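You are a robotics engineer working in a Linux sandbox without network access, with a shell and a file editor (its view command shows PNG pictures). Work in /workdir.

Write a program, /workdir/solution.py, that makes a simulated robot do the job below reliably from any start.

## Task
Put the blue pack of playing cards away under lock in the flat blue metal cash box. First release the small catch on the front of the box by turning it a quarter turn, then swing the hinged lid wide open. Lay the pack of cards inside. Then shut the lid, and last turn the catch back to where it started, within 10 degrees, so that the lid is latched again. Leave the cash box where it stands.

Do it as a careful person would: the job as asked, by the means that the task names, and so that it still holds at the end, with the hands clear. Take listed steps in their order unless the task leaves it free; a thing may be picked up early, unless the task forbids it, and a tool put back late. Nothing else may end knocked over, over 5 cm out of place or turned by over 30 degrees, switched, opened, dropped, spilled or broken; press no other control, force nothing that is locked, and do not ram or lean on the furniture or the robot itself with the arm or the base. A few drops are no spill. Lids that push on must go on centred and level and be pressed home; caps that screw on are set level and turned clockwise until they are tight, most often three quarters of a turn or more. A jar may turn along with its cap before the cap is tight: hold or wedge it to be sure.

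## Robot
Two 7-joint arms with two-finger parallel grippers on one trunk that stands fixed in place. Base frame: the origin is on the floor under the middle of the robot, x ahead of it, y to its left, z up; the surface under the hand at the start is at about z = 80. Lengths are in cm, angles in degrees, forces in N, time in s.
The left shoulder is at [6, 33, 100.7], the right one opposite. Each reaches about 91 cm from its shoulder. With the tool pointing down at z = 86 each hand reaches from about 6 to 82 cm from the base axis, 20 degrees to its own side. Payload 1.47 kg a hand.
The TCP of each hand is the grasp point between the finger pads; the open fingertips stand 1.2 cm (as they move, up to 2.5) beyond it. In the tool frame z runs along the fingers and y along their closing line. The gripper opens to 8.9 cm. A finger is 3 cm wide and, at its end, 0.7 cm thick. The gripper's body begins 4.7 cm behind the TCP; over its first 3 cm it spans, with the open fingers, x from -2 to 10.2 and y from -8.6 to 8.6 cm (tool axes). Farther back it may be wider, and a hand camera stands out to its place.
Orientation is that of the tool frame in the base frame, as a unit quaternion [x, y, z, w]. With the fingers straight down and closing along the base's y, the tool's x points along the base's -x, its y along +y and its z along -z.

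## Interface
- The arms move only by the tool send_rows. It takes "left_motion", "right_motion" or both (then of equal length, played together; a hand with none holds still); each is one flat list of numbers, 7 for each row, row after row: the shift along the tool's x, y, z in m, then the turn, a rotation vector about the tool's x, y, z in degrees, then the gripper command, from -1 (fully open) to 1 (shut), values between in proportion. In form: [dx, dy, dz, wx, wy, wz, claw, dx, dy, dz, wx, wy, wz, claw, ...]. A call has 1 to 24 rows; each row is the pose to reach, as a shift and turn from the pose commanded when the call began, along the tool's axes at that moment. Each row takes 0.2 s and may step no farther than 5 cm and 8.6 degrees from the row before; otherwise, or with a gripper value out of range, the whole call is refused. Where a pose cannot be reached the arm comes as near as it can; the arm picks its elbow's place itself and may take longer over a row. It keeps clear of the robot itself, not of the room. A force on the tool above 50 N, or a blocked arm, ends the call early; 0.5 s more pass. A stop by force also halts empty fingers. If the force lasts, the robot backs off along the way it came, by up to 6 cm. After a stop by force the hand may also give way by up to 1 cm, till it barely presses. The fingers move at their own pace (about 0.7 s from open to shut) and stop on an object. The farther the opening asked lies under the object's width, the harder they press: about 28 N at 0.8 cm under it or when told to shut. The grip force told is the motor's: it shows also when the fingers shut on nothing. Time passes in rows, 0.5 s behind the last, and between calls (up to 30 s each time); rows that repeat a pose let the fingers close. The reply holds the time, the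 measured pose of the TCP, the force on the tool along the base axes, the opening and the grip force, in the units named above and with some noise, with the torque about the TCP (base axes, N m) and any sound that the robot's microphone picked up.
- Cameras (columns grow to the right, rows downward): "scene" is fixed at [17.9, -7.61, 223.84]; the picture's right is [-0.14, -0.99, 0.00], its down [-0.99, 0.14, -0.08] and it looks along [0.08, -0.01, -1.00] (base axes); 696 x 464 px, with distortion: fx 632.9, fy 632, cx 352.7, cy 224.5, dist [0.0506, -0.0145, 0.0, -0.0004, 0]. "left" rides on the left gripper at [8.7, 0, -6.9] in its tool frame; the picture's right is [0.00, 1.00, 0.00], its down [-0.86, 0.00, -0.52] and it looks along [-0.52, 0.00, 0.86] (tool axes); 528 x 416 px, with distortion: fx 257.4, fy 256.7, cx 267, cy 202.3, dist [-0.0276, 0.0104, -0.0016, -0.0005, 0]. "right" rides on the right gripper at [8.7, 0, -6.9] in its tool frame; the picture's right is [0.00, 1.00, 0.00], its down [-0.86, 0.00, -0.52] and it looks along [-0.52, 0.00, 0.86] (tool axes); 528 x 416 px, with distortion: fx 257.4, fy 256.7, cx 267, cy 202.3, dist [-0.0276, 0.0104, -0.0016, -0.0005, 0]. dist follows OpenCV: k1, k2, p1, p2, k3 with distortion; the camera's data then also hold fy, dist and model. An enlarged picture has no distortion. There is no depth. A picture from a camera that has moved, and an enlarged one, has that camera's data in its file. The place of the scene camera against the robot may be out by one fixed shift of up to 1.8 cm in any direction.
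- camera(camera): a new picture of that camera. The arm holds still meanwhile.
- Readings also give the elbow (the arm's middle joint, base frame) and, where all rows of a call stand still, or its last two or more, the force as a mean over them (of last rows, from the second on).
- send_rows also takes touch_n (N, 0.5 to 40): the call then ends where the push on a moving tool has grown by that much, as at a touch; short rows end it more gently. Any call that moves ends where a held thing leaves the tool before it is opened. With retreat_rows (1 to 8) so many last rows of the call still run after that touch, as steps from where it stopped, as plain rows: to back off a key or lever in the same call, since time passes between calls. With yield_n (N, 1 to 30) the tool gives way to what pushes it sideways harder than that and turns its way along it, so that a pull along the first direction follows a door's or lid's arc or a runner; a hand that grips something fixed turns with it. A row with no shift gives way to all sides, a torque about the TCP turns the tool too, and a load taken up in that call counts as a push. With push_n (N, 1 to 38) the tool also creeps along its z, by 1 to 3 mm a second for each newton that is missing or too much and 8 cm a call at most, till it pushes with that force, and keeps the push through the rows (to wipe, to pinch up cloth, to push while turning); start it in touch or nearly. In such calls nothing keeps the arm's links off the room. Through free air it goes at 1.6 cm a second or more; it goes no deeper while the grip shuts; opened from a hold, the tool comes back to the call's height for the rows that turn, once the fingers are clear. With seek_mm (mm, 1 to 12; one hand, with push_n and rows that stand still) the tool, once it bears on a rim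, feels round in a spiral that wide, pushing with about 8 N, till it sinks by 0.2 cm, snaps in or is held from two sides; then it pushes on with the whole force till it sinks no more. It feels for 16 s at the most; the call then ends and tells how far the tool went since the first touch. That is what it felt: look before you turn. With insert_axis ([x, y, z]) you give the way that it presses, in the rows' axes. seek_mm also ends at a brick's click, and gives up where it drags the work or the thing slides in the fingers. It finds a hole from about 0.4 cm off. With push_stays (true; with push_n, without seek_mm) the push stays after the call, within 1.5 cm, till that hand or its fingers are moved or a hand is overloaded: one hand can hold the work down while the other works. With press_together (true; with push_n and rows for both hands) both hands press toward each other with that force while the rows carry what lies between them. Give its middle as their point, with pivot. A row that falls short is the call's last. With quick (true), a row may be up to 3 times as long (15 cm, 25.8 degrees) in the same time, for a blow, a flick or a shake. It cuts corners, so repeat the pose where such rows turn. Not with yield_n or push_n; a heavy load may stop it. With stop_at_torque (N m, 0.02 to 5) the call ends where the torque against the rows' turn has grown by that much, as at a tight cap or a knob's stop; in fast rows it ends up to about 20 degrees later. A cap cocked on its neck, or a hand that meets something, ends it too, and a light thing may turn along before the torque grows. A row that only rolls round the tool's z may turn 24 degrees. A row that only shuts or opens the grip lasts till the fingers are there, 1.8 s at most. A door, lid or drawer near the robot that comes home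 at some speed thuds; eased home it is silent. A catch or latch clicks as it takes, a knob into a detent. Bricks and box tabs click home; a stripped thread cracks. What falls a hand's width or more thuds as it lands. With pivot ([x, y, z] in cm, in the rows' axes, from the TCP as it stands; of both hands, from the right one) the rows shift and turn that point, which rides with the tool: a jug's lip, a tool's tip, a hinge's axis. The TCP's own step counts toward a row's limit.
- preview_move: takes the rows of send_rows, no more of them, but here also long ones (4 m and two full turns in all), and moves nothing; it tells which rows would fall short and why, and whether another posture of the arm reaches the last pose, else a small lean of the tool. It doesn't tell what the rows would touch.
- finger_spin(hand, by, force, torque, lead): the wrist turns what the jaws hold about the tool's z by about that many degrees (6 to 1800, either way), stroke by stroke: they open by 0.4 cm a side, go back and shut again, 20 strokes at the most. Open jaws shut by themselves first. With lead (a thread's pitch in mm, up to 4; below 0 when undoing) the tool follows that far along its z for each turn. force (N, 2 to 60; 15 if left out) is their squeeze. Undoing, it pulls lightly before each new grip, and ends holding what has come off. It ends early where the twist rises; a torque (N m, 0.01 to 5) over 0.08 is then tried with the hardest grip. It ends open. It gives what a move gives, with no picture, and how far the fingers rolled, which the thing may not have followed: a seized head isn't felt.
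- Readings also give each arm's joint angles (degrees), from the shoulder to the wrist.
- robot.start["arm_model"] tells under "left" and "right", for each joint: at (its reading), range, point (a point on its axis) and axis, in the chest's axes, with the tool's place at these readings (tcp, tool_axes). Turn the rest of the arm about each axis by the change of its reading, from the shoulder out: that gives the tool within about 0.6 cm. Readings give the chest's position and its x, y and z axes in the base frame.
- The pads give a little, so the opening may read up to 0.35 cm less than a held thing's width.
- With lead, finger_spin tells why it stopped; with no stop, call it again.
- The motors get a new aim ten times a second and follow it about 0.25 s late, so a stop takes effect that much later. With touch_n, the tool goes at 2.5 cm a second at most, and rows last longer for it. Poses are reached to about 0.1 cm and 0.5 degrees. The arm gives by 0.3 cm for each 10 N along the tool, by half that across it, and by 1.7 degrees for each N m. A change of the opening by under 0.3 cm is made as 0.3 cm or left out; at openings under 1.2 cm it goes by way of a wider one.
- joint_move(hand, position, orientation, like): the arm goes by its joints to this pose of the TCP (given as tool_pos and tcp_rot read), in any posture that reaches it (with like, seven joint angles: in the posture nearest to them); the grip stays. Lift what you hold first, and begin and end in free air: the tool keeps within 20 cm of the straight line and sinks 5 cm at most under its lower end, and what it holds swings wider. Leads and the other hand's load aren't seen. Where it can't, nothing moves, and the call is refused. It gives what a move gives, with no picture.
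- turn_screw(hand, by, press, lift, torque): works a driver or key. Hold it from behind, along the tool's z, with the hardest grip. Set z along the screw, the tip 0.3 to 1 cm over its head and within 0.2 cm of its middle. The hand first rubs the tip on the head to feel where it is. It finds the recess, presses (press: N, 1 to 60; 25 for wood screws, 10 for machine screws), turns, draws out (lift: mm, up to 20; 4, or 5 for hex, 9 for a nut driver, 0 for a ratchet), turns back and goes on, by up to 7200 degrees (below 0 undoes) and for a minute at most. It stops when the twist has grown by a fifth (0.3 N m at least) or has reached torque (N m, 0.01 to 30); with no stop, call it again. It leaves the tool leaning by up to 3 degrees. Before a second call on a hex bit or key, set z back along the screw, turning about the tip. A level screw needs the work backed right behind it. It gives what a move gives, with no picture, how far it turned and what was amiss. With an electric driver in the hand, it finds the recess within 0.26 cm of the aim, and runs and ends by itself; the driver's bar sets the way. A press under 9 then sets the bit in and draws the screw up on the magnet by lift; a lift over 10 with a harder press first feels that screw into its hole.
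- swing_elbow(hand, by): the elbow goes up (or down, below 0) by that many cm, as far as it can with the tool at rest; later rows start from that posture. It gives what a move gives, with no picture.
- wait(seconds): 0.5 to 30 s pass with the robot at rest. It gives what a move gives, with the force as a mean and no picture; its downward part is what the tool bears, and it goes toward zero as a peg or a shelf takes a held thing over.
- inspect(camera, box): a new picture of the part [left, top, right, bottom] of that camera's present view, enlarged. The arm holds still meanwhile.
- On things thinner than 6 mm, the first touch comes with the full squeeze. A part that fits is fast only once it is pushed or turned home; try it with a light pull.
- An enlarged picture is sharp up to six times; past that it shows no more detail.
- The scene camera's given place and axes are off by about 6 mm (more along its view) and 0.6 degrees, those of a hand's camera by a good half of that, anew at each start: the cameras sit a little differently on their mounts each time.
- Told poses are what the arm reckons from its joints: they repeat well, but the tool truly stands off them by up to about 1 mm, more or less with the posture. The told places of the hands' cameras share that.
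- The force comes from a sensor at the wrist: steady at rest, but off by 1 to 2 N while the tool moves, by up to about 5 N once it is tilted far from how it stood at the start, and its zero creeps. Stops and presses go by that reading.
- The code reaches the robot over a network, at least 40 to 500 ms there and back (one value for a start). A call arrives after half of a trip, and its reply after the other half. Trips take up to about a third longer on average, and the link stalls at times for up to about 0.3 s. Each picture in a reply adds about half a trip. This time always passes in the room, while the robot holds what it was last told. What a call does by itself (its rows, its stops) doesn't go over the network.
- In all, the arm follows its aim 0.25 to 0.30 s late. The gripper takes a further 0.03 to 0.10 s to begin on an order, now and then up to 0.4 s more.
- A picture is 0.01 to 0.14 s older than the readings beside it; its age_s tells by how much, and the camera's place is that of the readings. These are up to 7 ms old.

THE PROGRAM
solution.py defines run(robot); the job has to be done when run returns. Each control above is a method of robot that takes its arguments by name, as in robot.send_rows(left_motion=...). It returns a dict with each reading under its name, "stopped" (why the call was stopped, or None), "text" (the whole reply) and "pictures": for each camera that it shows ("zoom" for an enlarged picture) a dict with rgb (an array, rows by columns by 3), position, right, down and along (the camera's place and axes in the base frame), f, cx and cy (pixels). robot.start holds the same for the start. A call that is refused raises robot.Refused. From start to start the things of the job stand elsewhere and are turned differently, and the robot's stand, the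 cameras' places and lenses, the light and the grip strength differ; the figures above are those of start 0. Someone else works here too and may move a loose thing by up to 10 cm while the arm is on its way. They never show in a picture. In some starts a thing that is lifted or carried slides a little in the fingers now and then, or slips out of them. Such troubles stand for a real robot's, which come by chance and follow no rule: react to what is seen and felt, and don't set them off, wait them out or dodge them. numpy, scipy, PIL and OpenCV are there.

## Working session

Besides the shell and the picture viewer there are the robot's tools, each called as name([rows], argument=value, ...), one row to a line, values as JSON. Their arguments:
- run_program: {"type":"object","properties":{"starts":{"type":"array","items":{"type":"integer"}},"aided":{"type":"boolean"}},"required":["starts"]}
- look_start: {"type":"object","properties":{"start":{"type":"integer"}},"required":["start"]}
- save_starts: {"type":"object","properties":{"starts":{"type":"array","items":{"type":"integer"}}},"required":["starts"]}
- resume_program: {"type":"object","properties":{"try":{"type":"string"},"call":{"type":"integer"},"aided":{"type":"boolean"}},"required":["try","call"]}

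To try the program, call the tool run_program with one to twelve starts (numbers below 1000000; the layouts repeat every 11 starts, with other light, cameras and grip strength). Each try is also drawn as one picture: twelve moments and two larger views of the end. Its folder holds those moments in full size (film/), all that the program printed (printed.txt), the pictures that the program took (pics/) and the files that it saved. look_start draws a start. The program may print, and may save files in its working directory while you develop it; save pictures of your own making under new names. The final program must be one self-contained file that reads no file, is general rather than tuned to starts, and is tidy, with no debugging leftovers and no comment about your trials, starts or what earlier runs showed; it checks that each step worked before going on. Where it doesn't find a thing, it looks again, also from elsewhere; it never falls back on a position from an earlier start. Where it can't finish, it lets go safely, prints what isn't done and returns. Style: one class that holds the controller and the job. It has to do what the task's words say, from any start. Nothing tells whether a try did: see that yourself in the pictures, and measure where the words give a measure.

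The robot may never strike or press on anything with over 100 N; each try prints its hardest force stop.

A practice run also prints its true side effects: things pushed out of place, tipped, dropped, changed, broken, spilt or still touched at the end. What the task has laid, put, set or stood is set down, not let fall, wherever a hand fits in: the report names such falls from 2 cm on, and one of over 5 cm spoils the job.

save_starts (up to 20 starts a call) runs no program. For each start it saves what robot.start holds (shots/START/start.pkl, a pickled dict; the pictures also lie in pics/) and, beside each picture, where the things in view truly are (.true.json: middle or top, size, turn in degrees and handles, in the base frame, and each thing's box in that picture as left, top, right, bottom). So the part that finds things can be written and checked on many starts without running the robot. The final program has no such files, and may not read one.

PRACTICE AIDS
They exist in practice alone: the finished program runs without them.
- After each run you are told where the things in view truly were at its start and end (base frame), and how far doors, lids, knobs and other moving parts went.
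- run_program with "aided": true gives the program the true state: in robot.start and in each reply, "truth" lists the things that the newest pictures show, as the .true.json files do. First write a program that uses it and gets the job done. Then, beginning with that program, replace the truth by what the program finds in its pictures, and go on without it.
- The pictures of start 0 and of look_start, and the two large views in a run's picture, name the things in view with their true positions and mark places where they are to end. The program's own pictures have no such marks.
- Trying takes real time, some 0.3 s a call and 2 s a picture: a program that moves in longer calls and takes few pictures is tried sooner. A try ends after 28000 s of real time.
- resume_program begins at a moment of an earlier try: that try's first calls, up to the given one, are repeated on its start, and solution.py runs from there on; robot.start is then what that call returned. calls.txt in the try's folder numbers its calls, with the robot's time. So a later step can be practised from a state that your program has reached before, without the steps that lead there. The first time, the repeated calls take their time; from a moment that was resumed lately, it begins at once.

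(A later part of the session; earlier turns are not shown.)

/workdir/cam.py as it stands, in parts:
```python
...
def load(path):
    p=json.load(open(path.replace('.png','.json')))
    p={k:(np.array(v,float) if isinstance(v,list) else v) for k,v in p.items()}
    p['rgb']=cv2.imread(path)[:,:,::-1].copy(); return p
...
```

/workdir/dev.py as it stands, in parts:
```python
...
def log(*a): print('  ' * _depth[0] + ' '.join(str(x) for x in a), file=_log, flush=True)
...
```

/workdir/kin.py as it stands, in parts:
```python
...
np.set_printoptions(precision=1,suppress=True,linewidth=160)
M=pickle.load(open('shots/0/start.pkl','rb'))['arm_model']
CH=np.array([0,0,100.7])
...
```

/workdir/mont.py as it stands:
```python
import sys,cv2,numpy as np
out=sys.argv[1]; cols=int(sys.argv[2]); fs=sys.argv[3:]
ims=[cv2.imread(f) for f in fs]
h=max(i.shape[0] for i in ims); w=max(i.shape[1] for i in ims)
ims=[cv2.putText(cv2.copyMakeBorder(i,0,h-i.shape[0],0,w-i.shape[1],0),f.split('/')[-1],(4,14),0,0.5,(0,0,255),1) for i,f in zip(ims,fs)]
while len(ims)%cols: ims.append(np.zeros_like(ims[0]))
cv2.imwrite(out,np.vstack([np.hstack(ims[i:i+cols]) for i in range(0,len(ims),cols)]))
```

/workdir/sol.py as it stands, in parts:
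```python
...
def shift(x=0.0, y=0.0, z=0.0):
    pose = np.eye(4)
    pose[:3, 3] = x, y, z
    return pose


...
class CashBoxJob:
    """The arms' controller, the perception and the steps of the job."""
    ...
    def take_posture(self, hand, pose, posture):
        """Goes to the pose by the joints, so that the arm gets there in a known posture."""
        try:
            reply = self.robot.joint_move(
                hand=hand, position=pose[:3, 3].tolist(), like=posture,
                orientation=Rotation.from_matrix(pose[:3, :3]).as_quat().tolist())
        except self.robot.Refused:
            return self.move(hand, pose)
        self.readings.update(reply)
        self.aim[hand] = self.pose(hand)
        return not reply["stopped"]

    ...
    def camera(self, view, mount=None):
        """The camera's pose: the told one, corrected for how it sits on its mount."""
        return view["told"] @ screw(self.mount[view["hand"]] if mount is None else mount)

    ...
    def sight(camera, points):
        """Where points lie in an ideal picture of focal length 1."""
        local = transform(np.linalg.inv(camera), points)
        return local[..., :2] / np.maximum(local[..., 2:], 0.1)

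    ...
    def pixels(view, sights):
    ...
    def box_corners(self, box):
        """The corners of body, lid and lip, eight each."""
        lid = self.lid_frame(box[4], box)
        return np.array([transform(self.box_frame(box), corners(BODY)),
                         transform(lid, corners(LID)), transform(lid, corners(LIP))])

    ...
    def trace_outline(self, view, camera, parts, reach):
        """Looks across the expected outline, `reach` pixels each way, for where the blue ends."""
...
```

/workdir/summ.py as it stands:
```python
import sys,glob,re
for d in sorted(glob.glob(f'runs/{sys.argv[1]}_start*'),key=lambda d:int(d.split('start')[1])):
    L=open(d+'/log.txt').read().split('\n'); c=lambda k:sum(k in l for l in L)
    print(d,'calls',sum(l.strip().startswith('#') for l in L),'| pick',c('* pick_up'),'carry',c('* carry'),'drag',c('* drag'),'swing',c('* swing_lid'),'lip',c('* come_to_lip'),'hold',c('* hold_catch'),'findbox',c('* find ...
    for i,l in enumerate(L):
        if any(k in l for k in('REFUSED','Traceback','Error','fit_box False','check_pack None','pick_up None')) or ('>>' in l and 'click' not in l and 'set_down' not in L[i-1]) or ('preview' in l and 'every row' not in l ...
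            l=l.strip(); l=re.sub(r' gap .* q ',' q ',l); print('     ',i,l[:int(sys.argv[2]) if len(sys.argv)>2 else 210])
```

run_program(starts=[0,1,2,3,4,5,6,8,9,10], aided=true)

```text
start 0: the program ran to its end; ended at 291 s after 186 calls; force stops 0; side effects: none; picture: runs/014_start0/film.png
truly, at the start (base frame, cm): cash box catch middle [31.5, 7.0, 83.3], turned to 0.0 degrees (shut 0.0, open 90.0); cash box lid middle [39.6, 6.9, 87.5], turned to -0.0 degrees (shut 0.0, open 105.0); pack of cards middle [50.7, -23.7, 80.9], turned -99.0 degrees; box lid middle [64.0, -20.0, 89.7], turned 90.0 degrees; cash box middle [40.3, 6.9, 82.6], turned -90.0 degrees
truly, at the end (base frame, cm): cash box catch middle [31.6, 7.1, 83.3], turned to 0.3 degrees (shut 0.0, open 90.0); cash box lid middle [39.8, 6.9, 87.5], turned to -0.0 degrees (shut 0.0, open 105.0); ball of jute twine middle [47.0, 42.0, 83.7], turned 90.0 degrees; box lid middle [64.0, -20.0, 89.7], turned 90.0 degrees; cash box middle [40.4, 6.9, 82.6], turned -90.0 degrees; toy car middle [63.0, 34.9, 83.1], turned 90.0 degrees; gift box middle [64.0, -20.0, 84.8], turned 90.0 degrees
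truly, parts that move: cash box catch turns from 0 (shut) to 90 (open) degrees: 0 at the start, 0 to 90 on the way, 0.3 at the end; cash box lid turns from 0 (shut) to 105 (open) degrees: -0 at the start, -0 to 105 on the way, -0 at the end; right stock cupboard door turns from 0 (shut) to 108 (open) degrees: 0 at the start, 0 to 0 on the way, 0 at the end; left stock cupboard door turns from 0 (shut) to 108 (open) degrees: 0 at the start, 0 to 0 on the way, 0 at the end
The pack is locked away in the cash box.

start 1: the program ran to its end; ended at 419 s after 290 calls; force stops 0; side effects: none; picture: runs/014_start1/film.png
truly, at the start (base frame, cm): cash box catch middle [36.5, 8.1, 83.3], turned to 0.0 degrees (shut 0.0, open 90.0); cash box lid middle [44.6, 7.9, 87.5], turned to -0.0 degrees (shut 0.0, open 105.0); pack of cards middle [63.9, -1.9, 80.9], turned -96.0 degrees; cash box middle [45.3, 7.9, 82.6], turned -90.0 degrees; ball of jute twine middle [52.0, 42.0, 83.7], turned 90.0 degrees
truly, at the end (base frame, cm): cash box catch middle [36.4, 8.2, 82.8], turned to 89.8 degrees (shut 0.0, open 90.0); cash box lid middle [44.6, 7.9, 87.8], turned to 2.4 degrees (shut 0.0, open 105.0); pack of cards middle [63.9, -1.9, 80.9], turned -96.0 degrees; cash box middle [45.2, 7.9, 82.6], turned -90.0 degrees; box lid middle [69.0, -20.0, 89.7], turned 90.0 degrees; ball of jute twine middle [52.0, 42.0, 83.7], turned 90.0 degrees
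truly, parts that move: cash box catch turns from 0 (shut) to 90 (open) degrees: 0 at the start, 0 to 89.9 on the way, 89.8 at the end; cash box lid turns from 0 (shut) to 105 (open) degrees: -0 at the start, -0 to 4.8 on the way, 2.4 at the end; right stock cupboard door turns from 0 (shut) to 108 (open) degrees: 0 at the start, 0 to 0 on the way, 0 at the end; left stock cupboard door turns from 0 (shut) to 108 (open) degrees: 0 at the start, 0 to 0 on the way, 0 at the end
Stopped: the pack could not be laid in the box. Not done: open the lid and lay the pack inside; shut the lid; turn the catch back.

start 2: the program ran to its end; ended at 262 s after 177 calls; force stops 0; side effects: none; picture: runs/014_start2/film.png
truly, at the start (base frame, cm): cash box catch middle [36.5, -0.8, 83.3], turned to 0.0 degrees (shut 0.0, open 90.0); cash box lid middle [44.6, -1.0, 87.5], turned to -0.0 degrees (shut 0.0, open 105.0); pack of cards middle [55.0, -23.2, 80.9], turned 33.0 degrees; cash box middle [45.3, -1.0, 82.6], turned -90.0 degrees
truly, at the end (base frame, cm): cash box catch middle [36.5, -0.8, 83.3], turned to 0.0 degrees (shut 0.0, open 90.0); cash box lid middle [44.7, -1.0, 87.5], turned to -0.0 degrees (shut 0.0, open 105.0); box lid middle [69.3, -20.0, 89.7], turned 90.0 degrees; cash box middle [45.3, -1.0, 82.6], turned -90.0 degrees
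truly, parts that move: cash box catch turns from 0 (shut) to 90 (open) degrees: 0 at the start, 0 to 90 on the way, 0 at the end; cash box lid turns from 0 (shut) to 105 (open) degrees: -0 at the start, -0 to 105 on the way, -0 at the end; right stock cupboard door turns from 0 (shut) to 108 (open) degrees: 0 at the start, 0 to 0 on the way, 0 at the end
The pack is locked away in the cash box.

start 3: the program ran to its end; ended at 262 s after 172 calls; force stops 0; side effects: none; picture: runs/014_start3/film.png
truly, at the start (base frame, cm): cash box catch middle [36.5, 1.1, 83.3], turned to 0.0 degrees (shut 0.0, open 90.0); cash box lid middle [44.6, 1.0, 87.5], turned to -0.0 degrees (shut 0.0, open 105.0); pack of cards middle [55.6, -29.6, 80.9], turned -7.0 degrees; cash box middle [45.3, 1.0, 82.6], turned -90.0 degrees
truly, at the end (base frame, cm): cash box catch middle [36.5, 1.0, 83.3], turned to 0.0 degrees (shut 0.0, open 90.0); cash box lid middle [44.6, 0.9, 87.5], turned to -0.0 degrees (shut 0.0, open 105.0); ball of jute twine middle [52.0, 37.0, 83.7], turned 90.0 degrees; box lid middle [69.0, -25.0, 89.7], turned 90.0 degrees; cash box middle [45.3, 0.9, 82.6], turned -90.0 degrees
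truly, parts that move: cash box catch turns from 0 (shut) to 90 (open) degrees: 0 at the start, 0 to 90 on the way, 0 at the end; cash box lid turns from 0 (shut) to 105 (open) degrees: -0 at the start, -0 to 105 on the way, -0 at the end; right stock cupboard door turns from 0 (shut) to 108 (open) degrees: 0 at the start, 0 to 0 on the way, 0 at the end
The pack is locked away in the cash box.

start 4: the program ran to its end; ended at 378 s after 238 calls; force stops 0; side effects: none; picture: runs/014_start4/film.png
truly, at the start (base frame, cm): cash box catch middle [37.2, 0.2, 83.3], turned to 0.0 degrees (shut 0.0, open 90.0); cash box lid middle [45.3, 0.3, 87.5], turned to -0.0 degrees (shut 0.0, open 105.0); pack of cards middle [63.6, -3.2, 80.9], turned 134.0 degrees; cash box middle [46.0, 0.3, 82.6], turned -88.0 degrees; box lid middle [69.0, -20.0, 89.7], turned 90.0 degrees
truly, at the end (base frame, cm): cash box catch middle [37.1, 0.0, 83.3], turned to 0.0 degrees (shut 0.0, open 90.0); cash box lid middle [45.3, 0.2, 87.5], turned to -0.0 degrees (shut 0.0, open 105.0); ball of jute twine middle [52.0, 42.0, 83.7], turned 90.0 degrees; box lid middle [69.0, -20.0, 89.7], turned 90.0 degrees
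truly, parts that move: cash box catch turns from 0 (shut) to 90 (open) degrees: 0 at the start, 0 to 90 on the way, 0 at the end; cash box lid turns from 0 (shut) to 105 (open) degrees: -0 at the start, -0 to 105 on the way, -0 at the end; right stock cupboard door turns from 0 (shut) to 108 (open) degrees: 0 at the start, 0 to 0 on the way, 0 at the end
The pack is locked away in the cash box.

start 5: the program ran to its end; ended at 363 s after 217 calls; force stops 0; side effects: none; picture: runs/014_start5/film.png
truly, at the start (base frame, cm): cash box catch middle [41.5, 0.8, 83.3], turned to 0.0 degrees (shut 0.0, open 90.0); cash box lid middle [49.6, 0.6, 87.5], turned to -0.0 degrees (shut 0.0, open 105.0); pack of cards middle [60.1, -21.2, 80.9], turned 141.0 degrees
truly, at the end (base frame, cm): cash box catch middle [41.4, 0.5, 83.3], turned to 0.1 degrees (shut 0.0, open 90.0); cash box lid middle [49.6, 0.4, 87.5], turned to -0.0 degrees (shut 0.0, open 105.0)
truly, parts that move: cash box catch turns from 0 (shut) to 90 (open) degrees: 0 at the start, 0 to 90 on the way, 0.1 at the end; cash box lid turns from 0 (shut) to 105 (open) degrees: -0 at the start, -0 to 105 on the way, -0 at the end; right stock cupboard door turns from 0 (shut) to 108 (open) degrees: 0 at the start, 0 to 0 on the way, 0 at the end
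The pack is locked away in the cash box.

start 6: the program ran to its end; ended at 287 s after 171 calls; force stops 0; side effects: none; picture: runs/014_start6/film.png
truly, at the start (base frame, cm): cash box catch middle [41.5, -6.0, 83.3], turned to 0.0 degrees (shut 0.0, open 90.0); cash box lid middle [49.6, -6.2, 87.5], turned to -0.0 degrees (shut 0.0, open 105.0); pack of cards middle [49.9, -27.5, 80.9], turned -137.0 degrees; cash box middle [50.3, -6.2, 82.6], turned -90.0 degrees
truly, at the end (base frame, cm): cash box catch middle [41.7, -6.0, 83.3], turned to 0.6 degrees (shut 0.0, open 90.0); cash box lid middle [49.8, -6.2, 87.5], turned to -0.0 degrees (shut 0.0, open 105.0); ball of jute twine middle [57.0, 37.0, 83.7], turned 90.0 degrees; cash box middle [50.5, -6.2, 82.6], turned -90.0 degrees
truly, parts that move: cash box catch turns from 0 (shut) to 90 (open) degrees: 0 at the start, 0 to 90 on the way, 0.6 at the end; cash box lid turns from 0 (shut) to 105 (open) degrees: -0 at the start, -0 to 105 on the way, -0 at the end; right stock cupboard door turns from 0 (shut) to 108 (open) degrees: 0 at the start, 0 to 0 on the way, 0 at the end
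The pack is locked away in the cash box.

start 8: the program ran to its end; ended at 319 s after 176 calls; force stops 0; side effects: none; picture: runs/014_start8/film.png
truly, at the start (base frame, cm): cash box catch middle [36.5, 5.5, 83.3], turned to 0.0 degrees (shut 0.0, open 90.0); cash box lid middle [44.6, 5.3, 87.5], turned to -0.0 degrees (shut 0.0, open 105.0); pack of cards middle [49.8, -13.8, 80.9], turned 164.0 degrees; cash box middle [45.3, 5.3, 82.6], turned -90.0 degrees; box lid middle [69.0, -15.0, 89.7], turned 90.0 degrees
truly, at the end (base frame, cm): cash box catch middle [36.5, 5.5, 83.3], turned to 0.1 degrees (shut 0.0, open 90.0); cash box lid middle [44.7, 5.4, 87.5], turned to -0.0 degrees (shut 0.0, open 105.0); ball of jute twine middle [52.0, 47.0, 83.7], turned 90.0 degrees; cash box middle [45.4, 5.4, 82.6], turned -90.0 degrees; box lid middle [69.0, -15.0, 89.7], turned 90.0 degrees
truly, parts that move: cash box catch turns from 0 (shut) to 90 (open) degrees: 0 at the start, 0 to 89.8 on the way, 0.1 at the end; cash box lid turns from 0 (shut) to 105 (open) degrees: -0 at the start, -0 to 105 on the way, -0 at the end; right stock cupboard door turns from 0 (shut) to 108 (open) degrees: 0 at the start, 0 to 0 on the way, 0 at the end
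The pack is locked away in the cash box.

start 9: the program ran to its end; ended at 343 s after 172 calls; force stops 0; side effects: none; picture: runs/014_start9/film.png
truly, at the start (base frame, cm): cash box catch middle [31.5, -2.7, 83.3], turned to 0.0 degrees (shut 0.0, open 90.0); cash box lid middle [39.6, -2.9, 87.5], turned to -0.0 degrees (shut 0.0, open 105.0); pack of cards middle [46.0, -22.1, 80.9], turned -161.0 degrees; cash box middle [40.3, -2.9, 82.6], turned -90.0 degrees; box lid middle [64.0, -25.0, 89.7], turned 90.0 degrees
truly, at the end (base frame, cm): cash box catch middle [31.5, -2.9, 83.3], turned to 0.0 degrees (shut 0.0, open 90.0); cash box lid middle [39.7, -3.0, 87.5], turned to -0.0 degrees (shut 0.0, open 105.0); ball of jute twine middle [47.0, 37.0, 83.7], turned 90.0 degrees; box lid middle [64.0, -25.0, 89.7], turned 90.0 degrees; toy car middle [63.0, 25.1, 83.1], turned 90.0 degrees; cash box middle [40.3, -3.0, 82.6], turned -90.0 degrees; gift box middle [64.0, -25.0, 84.8], turned 90.0 degrees
truly, parts that move: cash box catch turns from 0 (shut) to 90 (open) degrees: 0 at the start, 0 to 90 on the way, 0 at the end; cash box lid turns from 0 (shut) to 105 (open) degrees: -0 at the start, -0 to 105 on the way, -0 at the end; right stock cupboard door turns from 0 (shut) to 108 (open) degrees: 0 at the start, 0 to 0 on the way, 0 at the end
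The pack is locked away in the cash box.

start 10: the program ran to its end; ended at 366 s after 224 calls; force stops 0; side effects: none; picture: runs/014_start10/film.png
truly, at the start (base frame, cm): cash box catch middle [36.5, 2.9, 83.3], turned to 0.0 degrees (shut 0.0, open 90.0); cash box lid middle [44.6, 2.8, 87.5], turned to -0.0 degrees (shut 0.0, open 105.0); pack of cards middle [45.7, -23.2, 80.9], turned -44.0 degrees; cash box middle [45.3, 2.8, 82.6], turned -90.0 degrees
truly, at the end (base frame, cm): cash box catch middle [36.5, 2.8, 83.3], turned to 0.2 degrees (shut 0.0, open 90.0); cash box lid middle [44.7, 2.7, 87.5], turned to -0.0 degrees (shut 0.0, open 105.0); ball of jute twine middle [52.0, 42.0, 83.7], turned 90.0 degrees; box lid middle [69.0, -20.0, 89.7], turned 90.0 degrees; cash box middle [45.4, 2.7, 82.6], turned -90.0 degrees
truly, parts that move: cash box catch turns from 0 (shut) to 90 (open) degrees: 0 at the start, 0 to 90 on the way, 0.2 at the end; cash box lid turns from 0 (shut) to 105 (open) degrees: -0 at the start, -0 to 105 on the way, -0 at the end; right stock cupboard door turns from 0 (shut) to 108 (open) degrees: 0 at the start, 0 to 0 on the way, 0 at the end
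The pack is locked away in the cash box.
```

```bash
cd /workdir && cp sol.py sol_v1.py
python3 summ.py 014 170 | cut -c1-200 | awk '/^runs/{n=0} {n++; if(n<=9) print}'; python3 mont.py tmp/m1.png 4 $(for s in 0 1 2 3 4 5 6 10; do ls runs/014_start$s/map_*.png | sort -t_ -k3 -n | head -1; done)
```

```text
runs/014_start0 calls 186 | pick 1 carry 1 drag 0 swing 2 lip 3 hold 2 findbox 2 fitfail 2 click 1 | ['42.5']
      116 = fit_box False [31.66  6.98 83.02 -0.31  2.39] truth [31.7, 7.0, 82.9] -90.0 2.4 catch 90.0
      121 = fit_box False [31.66  6.98 83.02 -0.31  2.39] truth [31.7, 7.0, 82.9] -90.0 2.4 catch 90.0
runs/014_start1 calls 290 | pick 12 carry 0 drag 0 swing 0 lip 0 hold 1 findbox 1 fitfail 0 click 0 | ['42.5']
runs/014_start2 calls 177 | pick 1 carry 1 drag 0 swing 2 lip 2 hold 2 findbox 1 fitfail 1 click 1 | ['42.5']
      13 = fit_box False [ 0.   0.  82.9  0.   0. ] truth [36.6, -1.0, 82.9] -90.0 -0.0 catch 0.0 {'left': array([0., 0., 0., 0., 0., 0.]), 'right': array([0., 0., 0., 0., 0., 0.]
      198 #119 send_ r 14 [45.89, -1.24, 83.08] F [0.6, 0.2, 0.4] q [67, 18, -29, 121, 12, 39, -149] >>["stopped in row 14 (right hand): the force on the tool changed by as much as
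runs/014_start3 calls 172 | pick 1 carry 1 drag 0 swing 2 lip 2 hold 2 findbox 1 fitfail 0 click 1 | ['42.0']
runs/014_start4 calls 238 | pick 2 carry 2 drag 0 swing 2 lip 3 hold 2 findbox 2 fitfail 1 click 1 | ['42.0']
      324 = fit_box False [36.97 -0.1  82.95  2.17  0.  ] truth [37.3, 0.0, 82.9] -88.0 -0.0 catch 90.0
runs/014_start5 calls 217 | pick 1 carry 1 drag 0 swing 2 lip 4 hold 2 findbox 3 fitfail 2 click 1 | ['42.5']
      128 = fit_box False [ 41.21   0.37  83.09  -0.03 104.5 ] truth [41.5, 0.4, 82.9] -90.0 105.0 catch 89.9
      161 = fit_box False [ 41.63   0.63  83.11  -0.23 104.5 ] truth [41.5, 0.4, 82.9] -90.0 105.0 catch 89.9
runs/014_start6 calls 171 | pick 1 carry 1 drag 0 swing 2 lip 2 hold 2 findbox 1 fitfail 0 click 1 | ['42.5']
runs/014_start8 calls 176 | pick 1 carry 1 drag 0 swing 2 lip 2 hold 2 findbox 1 fitfail 0 click 1 | ['42.5']
runs/014_start9 calls 172 | pick 1 carry 1 drag 0 swing 2 lip 2 hold 2 findbox 1 fitfail 0 click 1 | ['42.0']
runs/014_start10 calls 224 | pick 3 carry 3 drag 0 swing 2 lip 2 hold 2 findbox 1 fitfail 0 click 1 | ['42.5']
      176 #108 send_ r 5 [45.59, -23.26, 89.19] F [0.1, 0.2, -0.5] q [25, -6, -12, 136, -1, 49, -31] >>['stopped in row 5 (right hand): the held thing left the tool; the commanded 
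      232 #135 send_ r 5 [45.61, -23.29, 89.51] F [0.1, 0.1, -0.6] q [26, -6, -12, 136, -2, 49, -30] >>['stopped in row 5 (right hand): the held thing left the tool; the commanded 
```

View /workdir/tmp/m1.png

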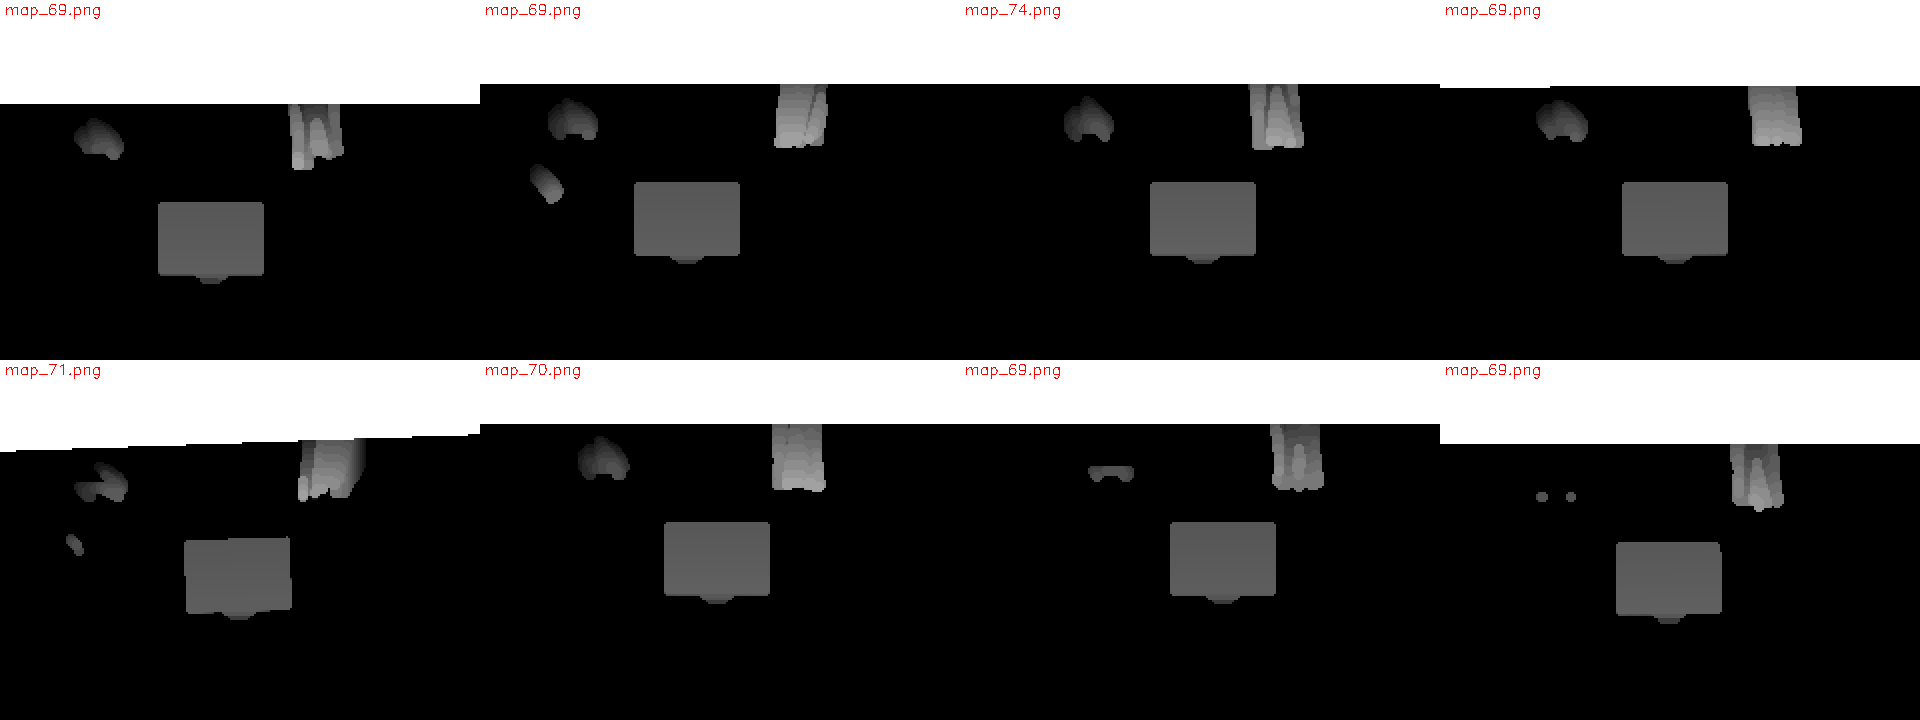

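```bash
cd /workdir && F='fit_pack\| camera \|park' ; grep -v "$F" runs/014_start1/log.txt | sed -n '/find_pack/,$p' | cut -c1-200 | grep -v 'send_\|joint' | head -14; echo ----; grep -v "$F" runs/014_start2/log.txt | sed -n '/pick_up/,/rise/p' | cut -c1-220; echo ---;  grep -v "$F" runs/014_start10/log.txt | sed -n '/\* pick_up/,/\* find_pack/p' | cut -c1-230 | head -48
```

```text
* find_pack
  = spot_pack [0.67,<[61.75 -1.5  81.94] yaw 80.0 tilt 0.0>,view] (2.9s) 
= find_pack [right,<[62.09 -1.66 82.08] yaw 85.5 tilt 8.9>] (3.9s) ('truth', [63.9, -1.9, 80.9], -96.0, 0)
= grasps [] (0.0s) 
= grasps [[<[62.14 -1.66 82.43] yaw 175.5 tilt 8.9>,8.90],[<[62.14 -1.66 82.43] yaw -4.5 tilt 8.9>,8.90]..44] (0.0s) 
* pick_up right <[62.09 -1.66 82.08] yaw 85.5 tilt 8.9> [[<[62.14 -1.66 82.43] yaw 175.5 tilt 8.9>,8.90],[<[62.14 -1.66 82.43] yaw -4.5 tilt 8.9>,8.90]..44]
  = route [<[49.42 -1.42 98.12] yaw 180.0 tilt 2.0>,<[62.14 -1.66 98.29] yaw 175.5 tilt 8.9>] (0.0s) 
  #70 preview every row is in reach
  * check_pack right <[62.09 -1.66 82.08] yaw 85.5 tilt 8.9> [1,1,0.05,0.50,0.50,5]
* rise right
  = route [<[62.18 -1.73 96.31] yaw 175.6 tilt 8.8>,<[40.6  -1.67 96.04] yaw 180.0 tilt 0.0>] (0.0s) 
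* find_pack
  = spot_pack [0.67,<[61.75 -1.5  81.94] yaw 80.0 tilt 0.0>,view] (3.1s) 
= find_pack [right,<[62.09 -1.67 82.04] yaw 85.9 tilt 9.0>] (4.0s) ('truth', [63.9, -1.9, 80.9], -96.0, 0)
----
* pick_up right <[ 55.11 -23.09  82.05] yaw 32.5 tilt 0.0> [[<[ 55.11 -23.09  82.41] yaw 122.5 tilt 0.0>,7.80],[<[ 54.31 -21.83  82.41] yaw 122.5 tilt 0.0>,7.80]..24]
  = route [<[ 48.75 -23.15  98.27] yaw -179.8 tilt 2.2>,<[ 55.11 -23.09  98.21] yaw 122.5 tilt 0.0>] (0.0s) 
  #103 preview every row is in reach
  #104 send_ r 12 [55.15, -23.07, 98.18] F [0.2, 0.0, -0.3] gap 8.86 q [54, 7, -45, 107, 6, 66, -115] 
  #105 send_ r 2 [55.16, -23.07, 98.18] F [0.3, 0.2, -0.2] gap 7.78 q [54, 7, -45, 107, 5, 66, -115] 
  #106 send_ r 18 [55.09, -23.01, 89.37] F [0.4, 0.0, -0.1] gap 7.78 q [51, 14, -42, 116, 11, 53, -119] 
  * check_pack right <[ 55.11 -23.09  82.05] yaw 32.5 tilt 0.0> [1,1,0.05,0.50,0.50,5]
  = check_pack <[ 55.08 -23.19  82.03] yaw 32.7 tilt 0.0> (0.1s) ('truth', [55.0, -23.2, 80.9], 33.0, 0)
  #108 send_ r 8 [55.15, -23.2, 85.41] F [0.5, 0.0, -0.2] gap 7.78 q [51, 18, -42, 118, 16, 48, -123] 
  * check_pack right <[ 55.11 -23.09  82.05] yaw 32.5 tilt 0.0> [1,1,0.05,0.50,0.50,5]
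  = check_pack <[ 55.11 -23.2   82.03] yaw 32.8 tilt 0.1> (0.1s) ('truth', [55.0, -23.2, 80.9], 33.0, 0)
  #110 send_ r 8 [55.06, -23.18, 82.38] F [0.5, 0.0, 0.1] gap 7.78 q [49, 21, -39, 120, 19, 44, -125] 
  #111 send_ r 2 [55.06, -23.18, 82.4] F [0.0, 0.2, 0.7] gap 6.59 q [49, 21, -39, 120, 20, 44, -125] 
= pick_up <[-0.    0.    0.36] yaw 90.0 tilt 0.0> (0.2s) 
* carry right <[-0.    0.    0.36] yaw 90.0 tilt 0.0>
  = resting_places [<[45.44 -1.15 82.26] yaw 89.9 tilt 0.0>,<[45.44 -4.15 82.26] yaw 74.9 tilt 0.0>..12] (0.1s) 
  = route [<[ 55.06 -23.18  89.48] yaw 122.8 tilt 0.1>,<[ 45.41 -23.15  89.48] yaw 122.8 tilt 0.1>,<[45.44 -1.15 89.47] yaw 179.9 tilt 0.0>] (0.0s) 
  #112 preview every row is in reach
  #113 send_ r 5 [55.06, -23.22, 89.55] F [0.4, 0.0, -1.1] gap 6.59 q [51, 13, -42, 116, 11, 53, -119] 
  * check_pack right <[ 55.06 -23.22  89.19] yaw 32.8 tilt 0.1> [0.20,2,1,15,2,2]
  = check_pack <[ 55.06 -23.15  89.29] yaw 33.1 tilt 0.7> (0.1s) ('truth', [55.0, -23.2, 88.1], 33.0, 0)
  #115 send_ r 7 [45.41, -23.18, 89.38] F [0.5, 0.0, -1.1] gap 6.59 q [59, -9, -44, 136, -8, 49, -102] 
  * check_pack right <[ 45.41 -23.11  89.12] yaw 33.1 tilt 0.8> [0.20,2,1,15,2,2]
  = check_pack <[ 45.29 -22.93  89.36] yaw 33.1 tilt 2.7> (0.1s) ('truth', [45.4, -23.2, 87.9], 33.0, 0)
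  #117 send_ r 15 [45.38, -1.1, 89.55] F [0.5, 0.1, -1.4] gap 6.59 q [66, 13, -29, 114, 7, 54, -146] 
  * check_pack right <[45.1  -1.07 89.53] yaw 90.4 tilt 2.7> [0.20,2,1,15,2,2]
  = check_pack <[44.87 -1.03 89.73] yaw 90.3 tilt 3.9> (0.1s) ('truth', [45.3, -1.2, 88.1], 90.0, 0)
  #119 send_ r 14 [45.89, -1.24, 83.08] F [0.6, 0.2, 0.4] gap 6.59 q [67, 18, -29, 121, 12, 39, -149] >>["stopped in row 14 (right hand): the force on the tool changed by as much as was asked; the commanded pose now lies
  * set_down right
    #120 send_ r 8 [45.89, -1.24, 83.08] F [0.6, 0.0, 1.0] gap 6.59 q [67, 18, -29, 121, 12, 39, -149] >>["stopped in row 3 (right hand): the force on the tool changed by as much as was asked; the commanded pose now lies
    #121 send_ r 2 [45.89, -1.24, 83.08] F [0.7, 0.1, 0.0] gap 7.85 q [67, 18, -29, 121, 12, 39, -149] 
* rise right
---
* pick_up right <[ 45.77 -23.23  82.03] yaw -43.8 tilt 0.0> [[<[ 45.77 -23.23  82.39] yaw 46.2 tilt 0.0>,8.90],[<[ 45.77 -23.23  82.39] yaw 46.2 tilt 0.0>,7.80]..90]
  = route [<[ 39.22 -23.4   98.27] yaw 180.0 tilt 2.3>,<[ 45.77 -23.23  98.18] yaw 46.2 tilt 0.0>] (0.0s) 
  #98 preview every row is in reach
  #99 send_ r 23 [45.76, -23.16, 98.19] F [0.1, -0.3, -1.1] gap 8.83 q [27, -12, -12, 127, -3, 65, -29] 
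  #100 send_ r 2 [45.75, -23.15, 98.2] F [-0.2, -0.1, -0.9] gap 8.83 q [27, -12, -12, 127, -3, 65, -29] 
  #101 send_ r 18 [45.77, -23.25, 89.37] F [-0.1, -0.1, -0.4] gap 8.83 q [26, -6, -12, 136, -1, 49, -30] 
  * check_pack right <[ 45.77 -23.23  82.03] yaw -43.8 tilt 0.0> [1,1,0.05,0.50,0.50,5]
  = check_pack <[ 45.62 -23.28  82.02] yaw -43.9 tilt 0.0> (0.1s) ('truth', [45.7, -23.2, 80.9], -44.0, 0)
  #103 send_ r 8 [45.61, -23.28, 85.32] F [-0.1, -0.1, -0.6] gap 8.83 q [26, -1, -12, 139, 0, 42, -31] 
  * check_pack right <[ 45.77 -23.23  82.03] yaw -43.8 tilt 0.0> [1,1,0.05,0.50,0.50,5]
  = check_pack <[ 45.59 -23.28  82.  ] yaw -44.2 tilt 0.1> (0.1s) ('truth', [45.7, -23.2, 80.9], -44.0, 0)
  #105 send_ r 8 [45.62, -23.24, 82.44] F [-0.1, 0.1, -0.6] gap 8.83 q [26, 2, -12, 140, 1, 37, -33] 
  #106 send_ r 2 [45.61, -23.24, 82.46] F [0.0, 0.1, -0.6] gap 6.6 q [26, 2, -12, 140, 1, 37, -33] 
= pick_up <[-0.   -0.    0.36] yaw 90.0 tilt 0.0> (0.2s) 
* carry right <[-0.   -0.    0.36] yaw 90.0 tilt 0.0>
  = resting_places [<[45.55 -0.11 82.23] yaw 60.2 tilt 0.0>,<[45.54  2.89 82.23] yaw 90.2 tilt 0.0>..12] (0.1s) 
  = route [<[ 45.62 -23.24  89.47] yaw 46.2 tilt 0.4>,<[45.55 -0.11 89.44] yaw 150.2 tilt 0.0>] (0.0s) 
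  #107 preview every row is in reach
  #108 send_ r 5 [45.59, -23.26, 89.19] F [0.1, 0.2, -0.5] gap 5.64 q [25, -6, -12, 136, -1, 49, -31] >>['stopped in row 5 (right hand): the held thing left the tool; the commanded pose is now the measured one']
  * set_down right
    #109 send_ r 2 [45.58, -23.27, 89.19] F [-0.3, 0.1, -0.9] gap 7.75 q [25, -6, -12, 136, -1, 49, -31] 
* rise right
  #110 send_ r 2 [45.58, -23.22, 96.22] F [-0.3, 0.1, -0.9] gap 7.75 q [25, -11, -11, 130, -2, 61, -30] 
  = route [<[ 45.58 -23.22  96.21] yaw 45.6 tilt 0.4>,<[ 40.94 -23.26  96.18] yaw 180.0 tilt 0.0>] (0.0s) 
  #111 send_ r 24 [40.92, -23.31, 106.63] F [-0.2, 0.7, -0.8] gap 7.75 q [43, -24, -22, 122, -9, 80, -155] 
  #112 send_ r 1 [40.93, -23.28, 110.12] F [-0.7, 0.4, -0.8] gap 7.75 q [43, -23, -21, 116, -8, 86, -155] 
  #113 send_ r 2 [40.95, -23.29, 110.17] F [-0.4, 0.0, -0.6] gap 8.83 q [43, -23, -21, 116, -8, 86, -156] 
* find_pack
* pick_up right <[ 45.83 -23.19  82.04] yaw -43.5 tilt 0.0> [[<[ 45.83 -23.19  82.4 ] yaw 46.5 tilt 0.0>,8.90],[<[ 45.83 -23.19  82.4 ] yaw 46.5 tilt 0.0>,7.80]..90]
  = route [<[ 39.23 -23.25  98.25] yaw -179.7 tilt 2.1>,<[ 45.83 -23.19  98.18] yaw 46.5 tilt 0.0>] (0.0s) 
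  #125 preview every row is in reach
  #126 send_ r 23 [45.78, -23.18, 98.24] F [-0.1, 0.2, -0.5] gap 8.83 q [27, -12, -12, 127, -2, 64, -30] 
  #127 send_ r 2 [45.76, -23.2, 98.24] F [-0.3, 0.3, -0.6] gap 8.83 q [27, -12, -12, 127, -2, 64, -30] 
  #128 send_ r 18 [45.85, -23.24, 89.31] F [0.0, 0.2, -0.5] gap 8.83 q [26, -5, -12, 135, -1, 50, -31] 
  * check_pack right <[ 45.83 -23.19  82.04] yaw -43.5 tilt 0.0> [1,1,0.05,0.50,0.50,5]
  = check_pack <[ 45.67 -23.22  82.02] yaw -43.7 tilt 0.0> (0.1s) ('truth', [45.8, -23.1, 80.9], -44.0, 0)
  #130 send_ r 8 [45.69, -23.22, 85.42] F [-0.5, 0.1, -0.5] gap 8.83 q [26, -1, -12, 139, 0, 42, -32] 
  * check_pack right <[ 45.83 -23.19  82.04] yaw -43.5 tilt 0.0> [1,1,0.05,0.50,0.50,5]
  = check_pack <[ 45.64 -23.26  82.02] yaw -43.8 tilt 0.1> (0.1s) ('truth', [45.8, -23.1, 80.9], -44.0, 0)
  #132 send_ r 8 [45.63, -23.27, 82.37] F [-0.3, 0.2, -0.5] gap 8.83 q [26, 2, -12, 140, 0, 36, -32] 
  #133 send_ r 2 [45.64, -23.27, 82.39] F [-0.6, 0.5, 0.0] gap 6.6 q [26, 2, -12, 140, 0, 36, -32] 
= pick_up <[0.   0.   0.36] yaw 90.0 tilt 0.0> (0.2s) 
* carry right <[0.   0.   0.36] yaw 90.0 tilt 0.0>
  = resting_places [<[45.55 -0.11 82.23] yaw 60.2 tilt 0.0>,<[45.54  2.89 82.23] yaw 90.2 tilt 0.0>..12] (0.1s) 
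  = route [<[ 45.63 -23.27  89.46] yaw 45.9 tilt 0.4>,<[45.55 -0.11 89.44] yaw 150.2 tilt 0.0>] (0.0s) 
  #134 preview every row is in reach
  #135 send_ r 5 [45.61, -23.29, 89.51] F [0.1, 0.1, -0.6] gap 5.64 q [26, -6, -12, 136, -2, 49, -30] >>['stopped in row 5 (right hand): the held thing left the tool; the commanded pose is now the measured one']
  * set_down right
```

```bash
cd /workdir && cat > off.py <<'E'
"""offline replay helpers"""
import re,glob,pickle,json,sys,numpy as np,cv2,importlib
import sol
from sol import *
np.set_printoptions(precision=2,suppress=True,linewidth=170)
class Fake:
    start=pickle.load(open('shots/0/start.pkl','rb')); Refused=Exception
def view(f):
    p=json.load(open(f.replace('.png','.json'))); told=shift(*p['position']); told[:3,:3]=np.column_stack([p['right'],p['down'],p['along']])
    return dict(p,hand='left' if 'left' in f else 'right',told=told,rgb=cv2.imread(f)[:,:,::-1].astype(np.float32),file=f)
def nums(s): return np.array([float(x) for x in re.findall(r'-?\d+\.?\d*(?:e-?\d+)?',s)])
def events(run):
    """yields (line no, line, job state before the line, pictures so far)"""
    pics=sorted(glob.glob(f'runs/{run}/pics/*.png'))[3:]; job=CashBoxJob(Fake); n=0
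    for i,l in enumerate(open(f'runs/{run}/log.txt').read().split('\n')):
        if ' camera ' in l: n+=1
        yield i,l,job,pics[:n]
        if 'fit_box' in l:
            job.box=nums(l.split('[')[1].split(']')[0])
            if "'left': " in l:
                m=nums(l.split("'left': ")[1]); job.mount={'left':m[:6],'right':m[6:12]}
        if '= wall' in l: job.wall=float(l.split()[-1])
def overlay(job,v,box,reach=2,scale=2):
    cam=job.camera(v); parts=job.box_corners(box); blends,normals,seen,found=job.trace_outline(v,cam,parts,reach)
    exp=job.pixels(v,job.sight(cam,np.tensordot(blends,parts,2))); e=((exp-seen)*normals).sum(1)
    im=cv2.resize((255*(v['rgb'][:,:,::-1]/255)**0.7).astype(np.uint8),None,fx=scale,fy=scale,interpolation=cv2.INTER_CUBIC)
    for p,f,ee in zip(exp,found,e): cv2.circle(im,tuple(int(x*scale+scale/2) for x in p),1,(0,0,255) if not f else (0,255,0) if abs(ee)<1.5 else (0,255,255),-1)
    return im
E
python3 - <<'E'
from off import *
ims=[]
for run in('014_start0','014_start4','014_start5','014_start2'):
    for i,l,job,pics in events(run):
        if 'fit_box False' in l and 'left' not in l:
            b=nums(l.split('[')[1].split(']')[0]); t=nums(l.split('truth')[1]); b[:2]=t[:2]; b[3]=t[3]+90; b[4]=t[4]
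            ims.append(overlay(job,view(pics[-1]),b,4)); print(run,i,pics[-1])
cv2.imwrite('tmp/m1.png',np.vstack([np.hstack(ims[:2]),np.hstack(ims[2:4])]))
E
```

```text
014_start0 116 runs/014_start0/pics/095_left.png
014_start0 121 runs/014_start0/pics/098_left.png
014_start4 324 runs/014_start4/pics/223_left.png
014_start5 128 runs/014_start5/pics/108_left.png
014_start5 161 runs/014_start5/pics/132_left.png
```

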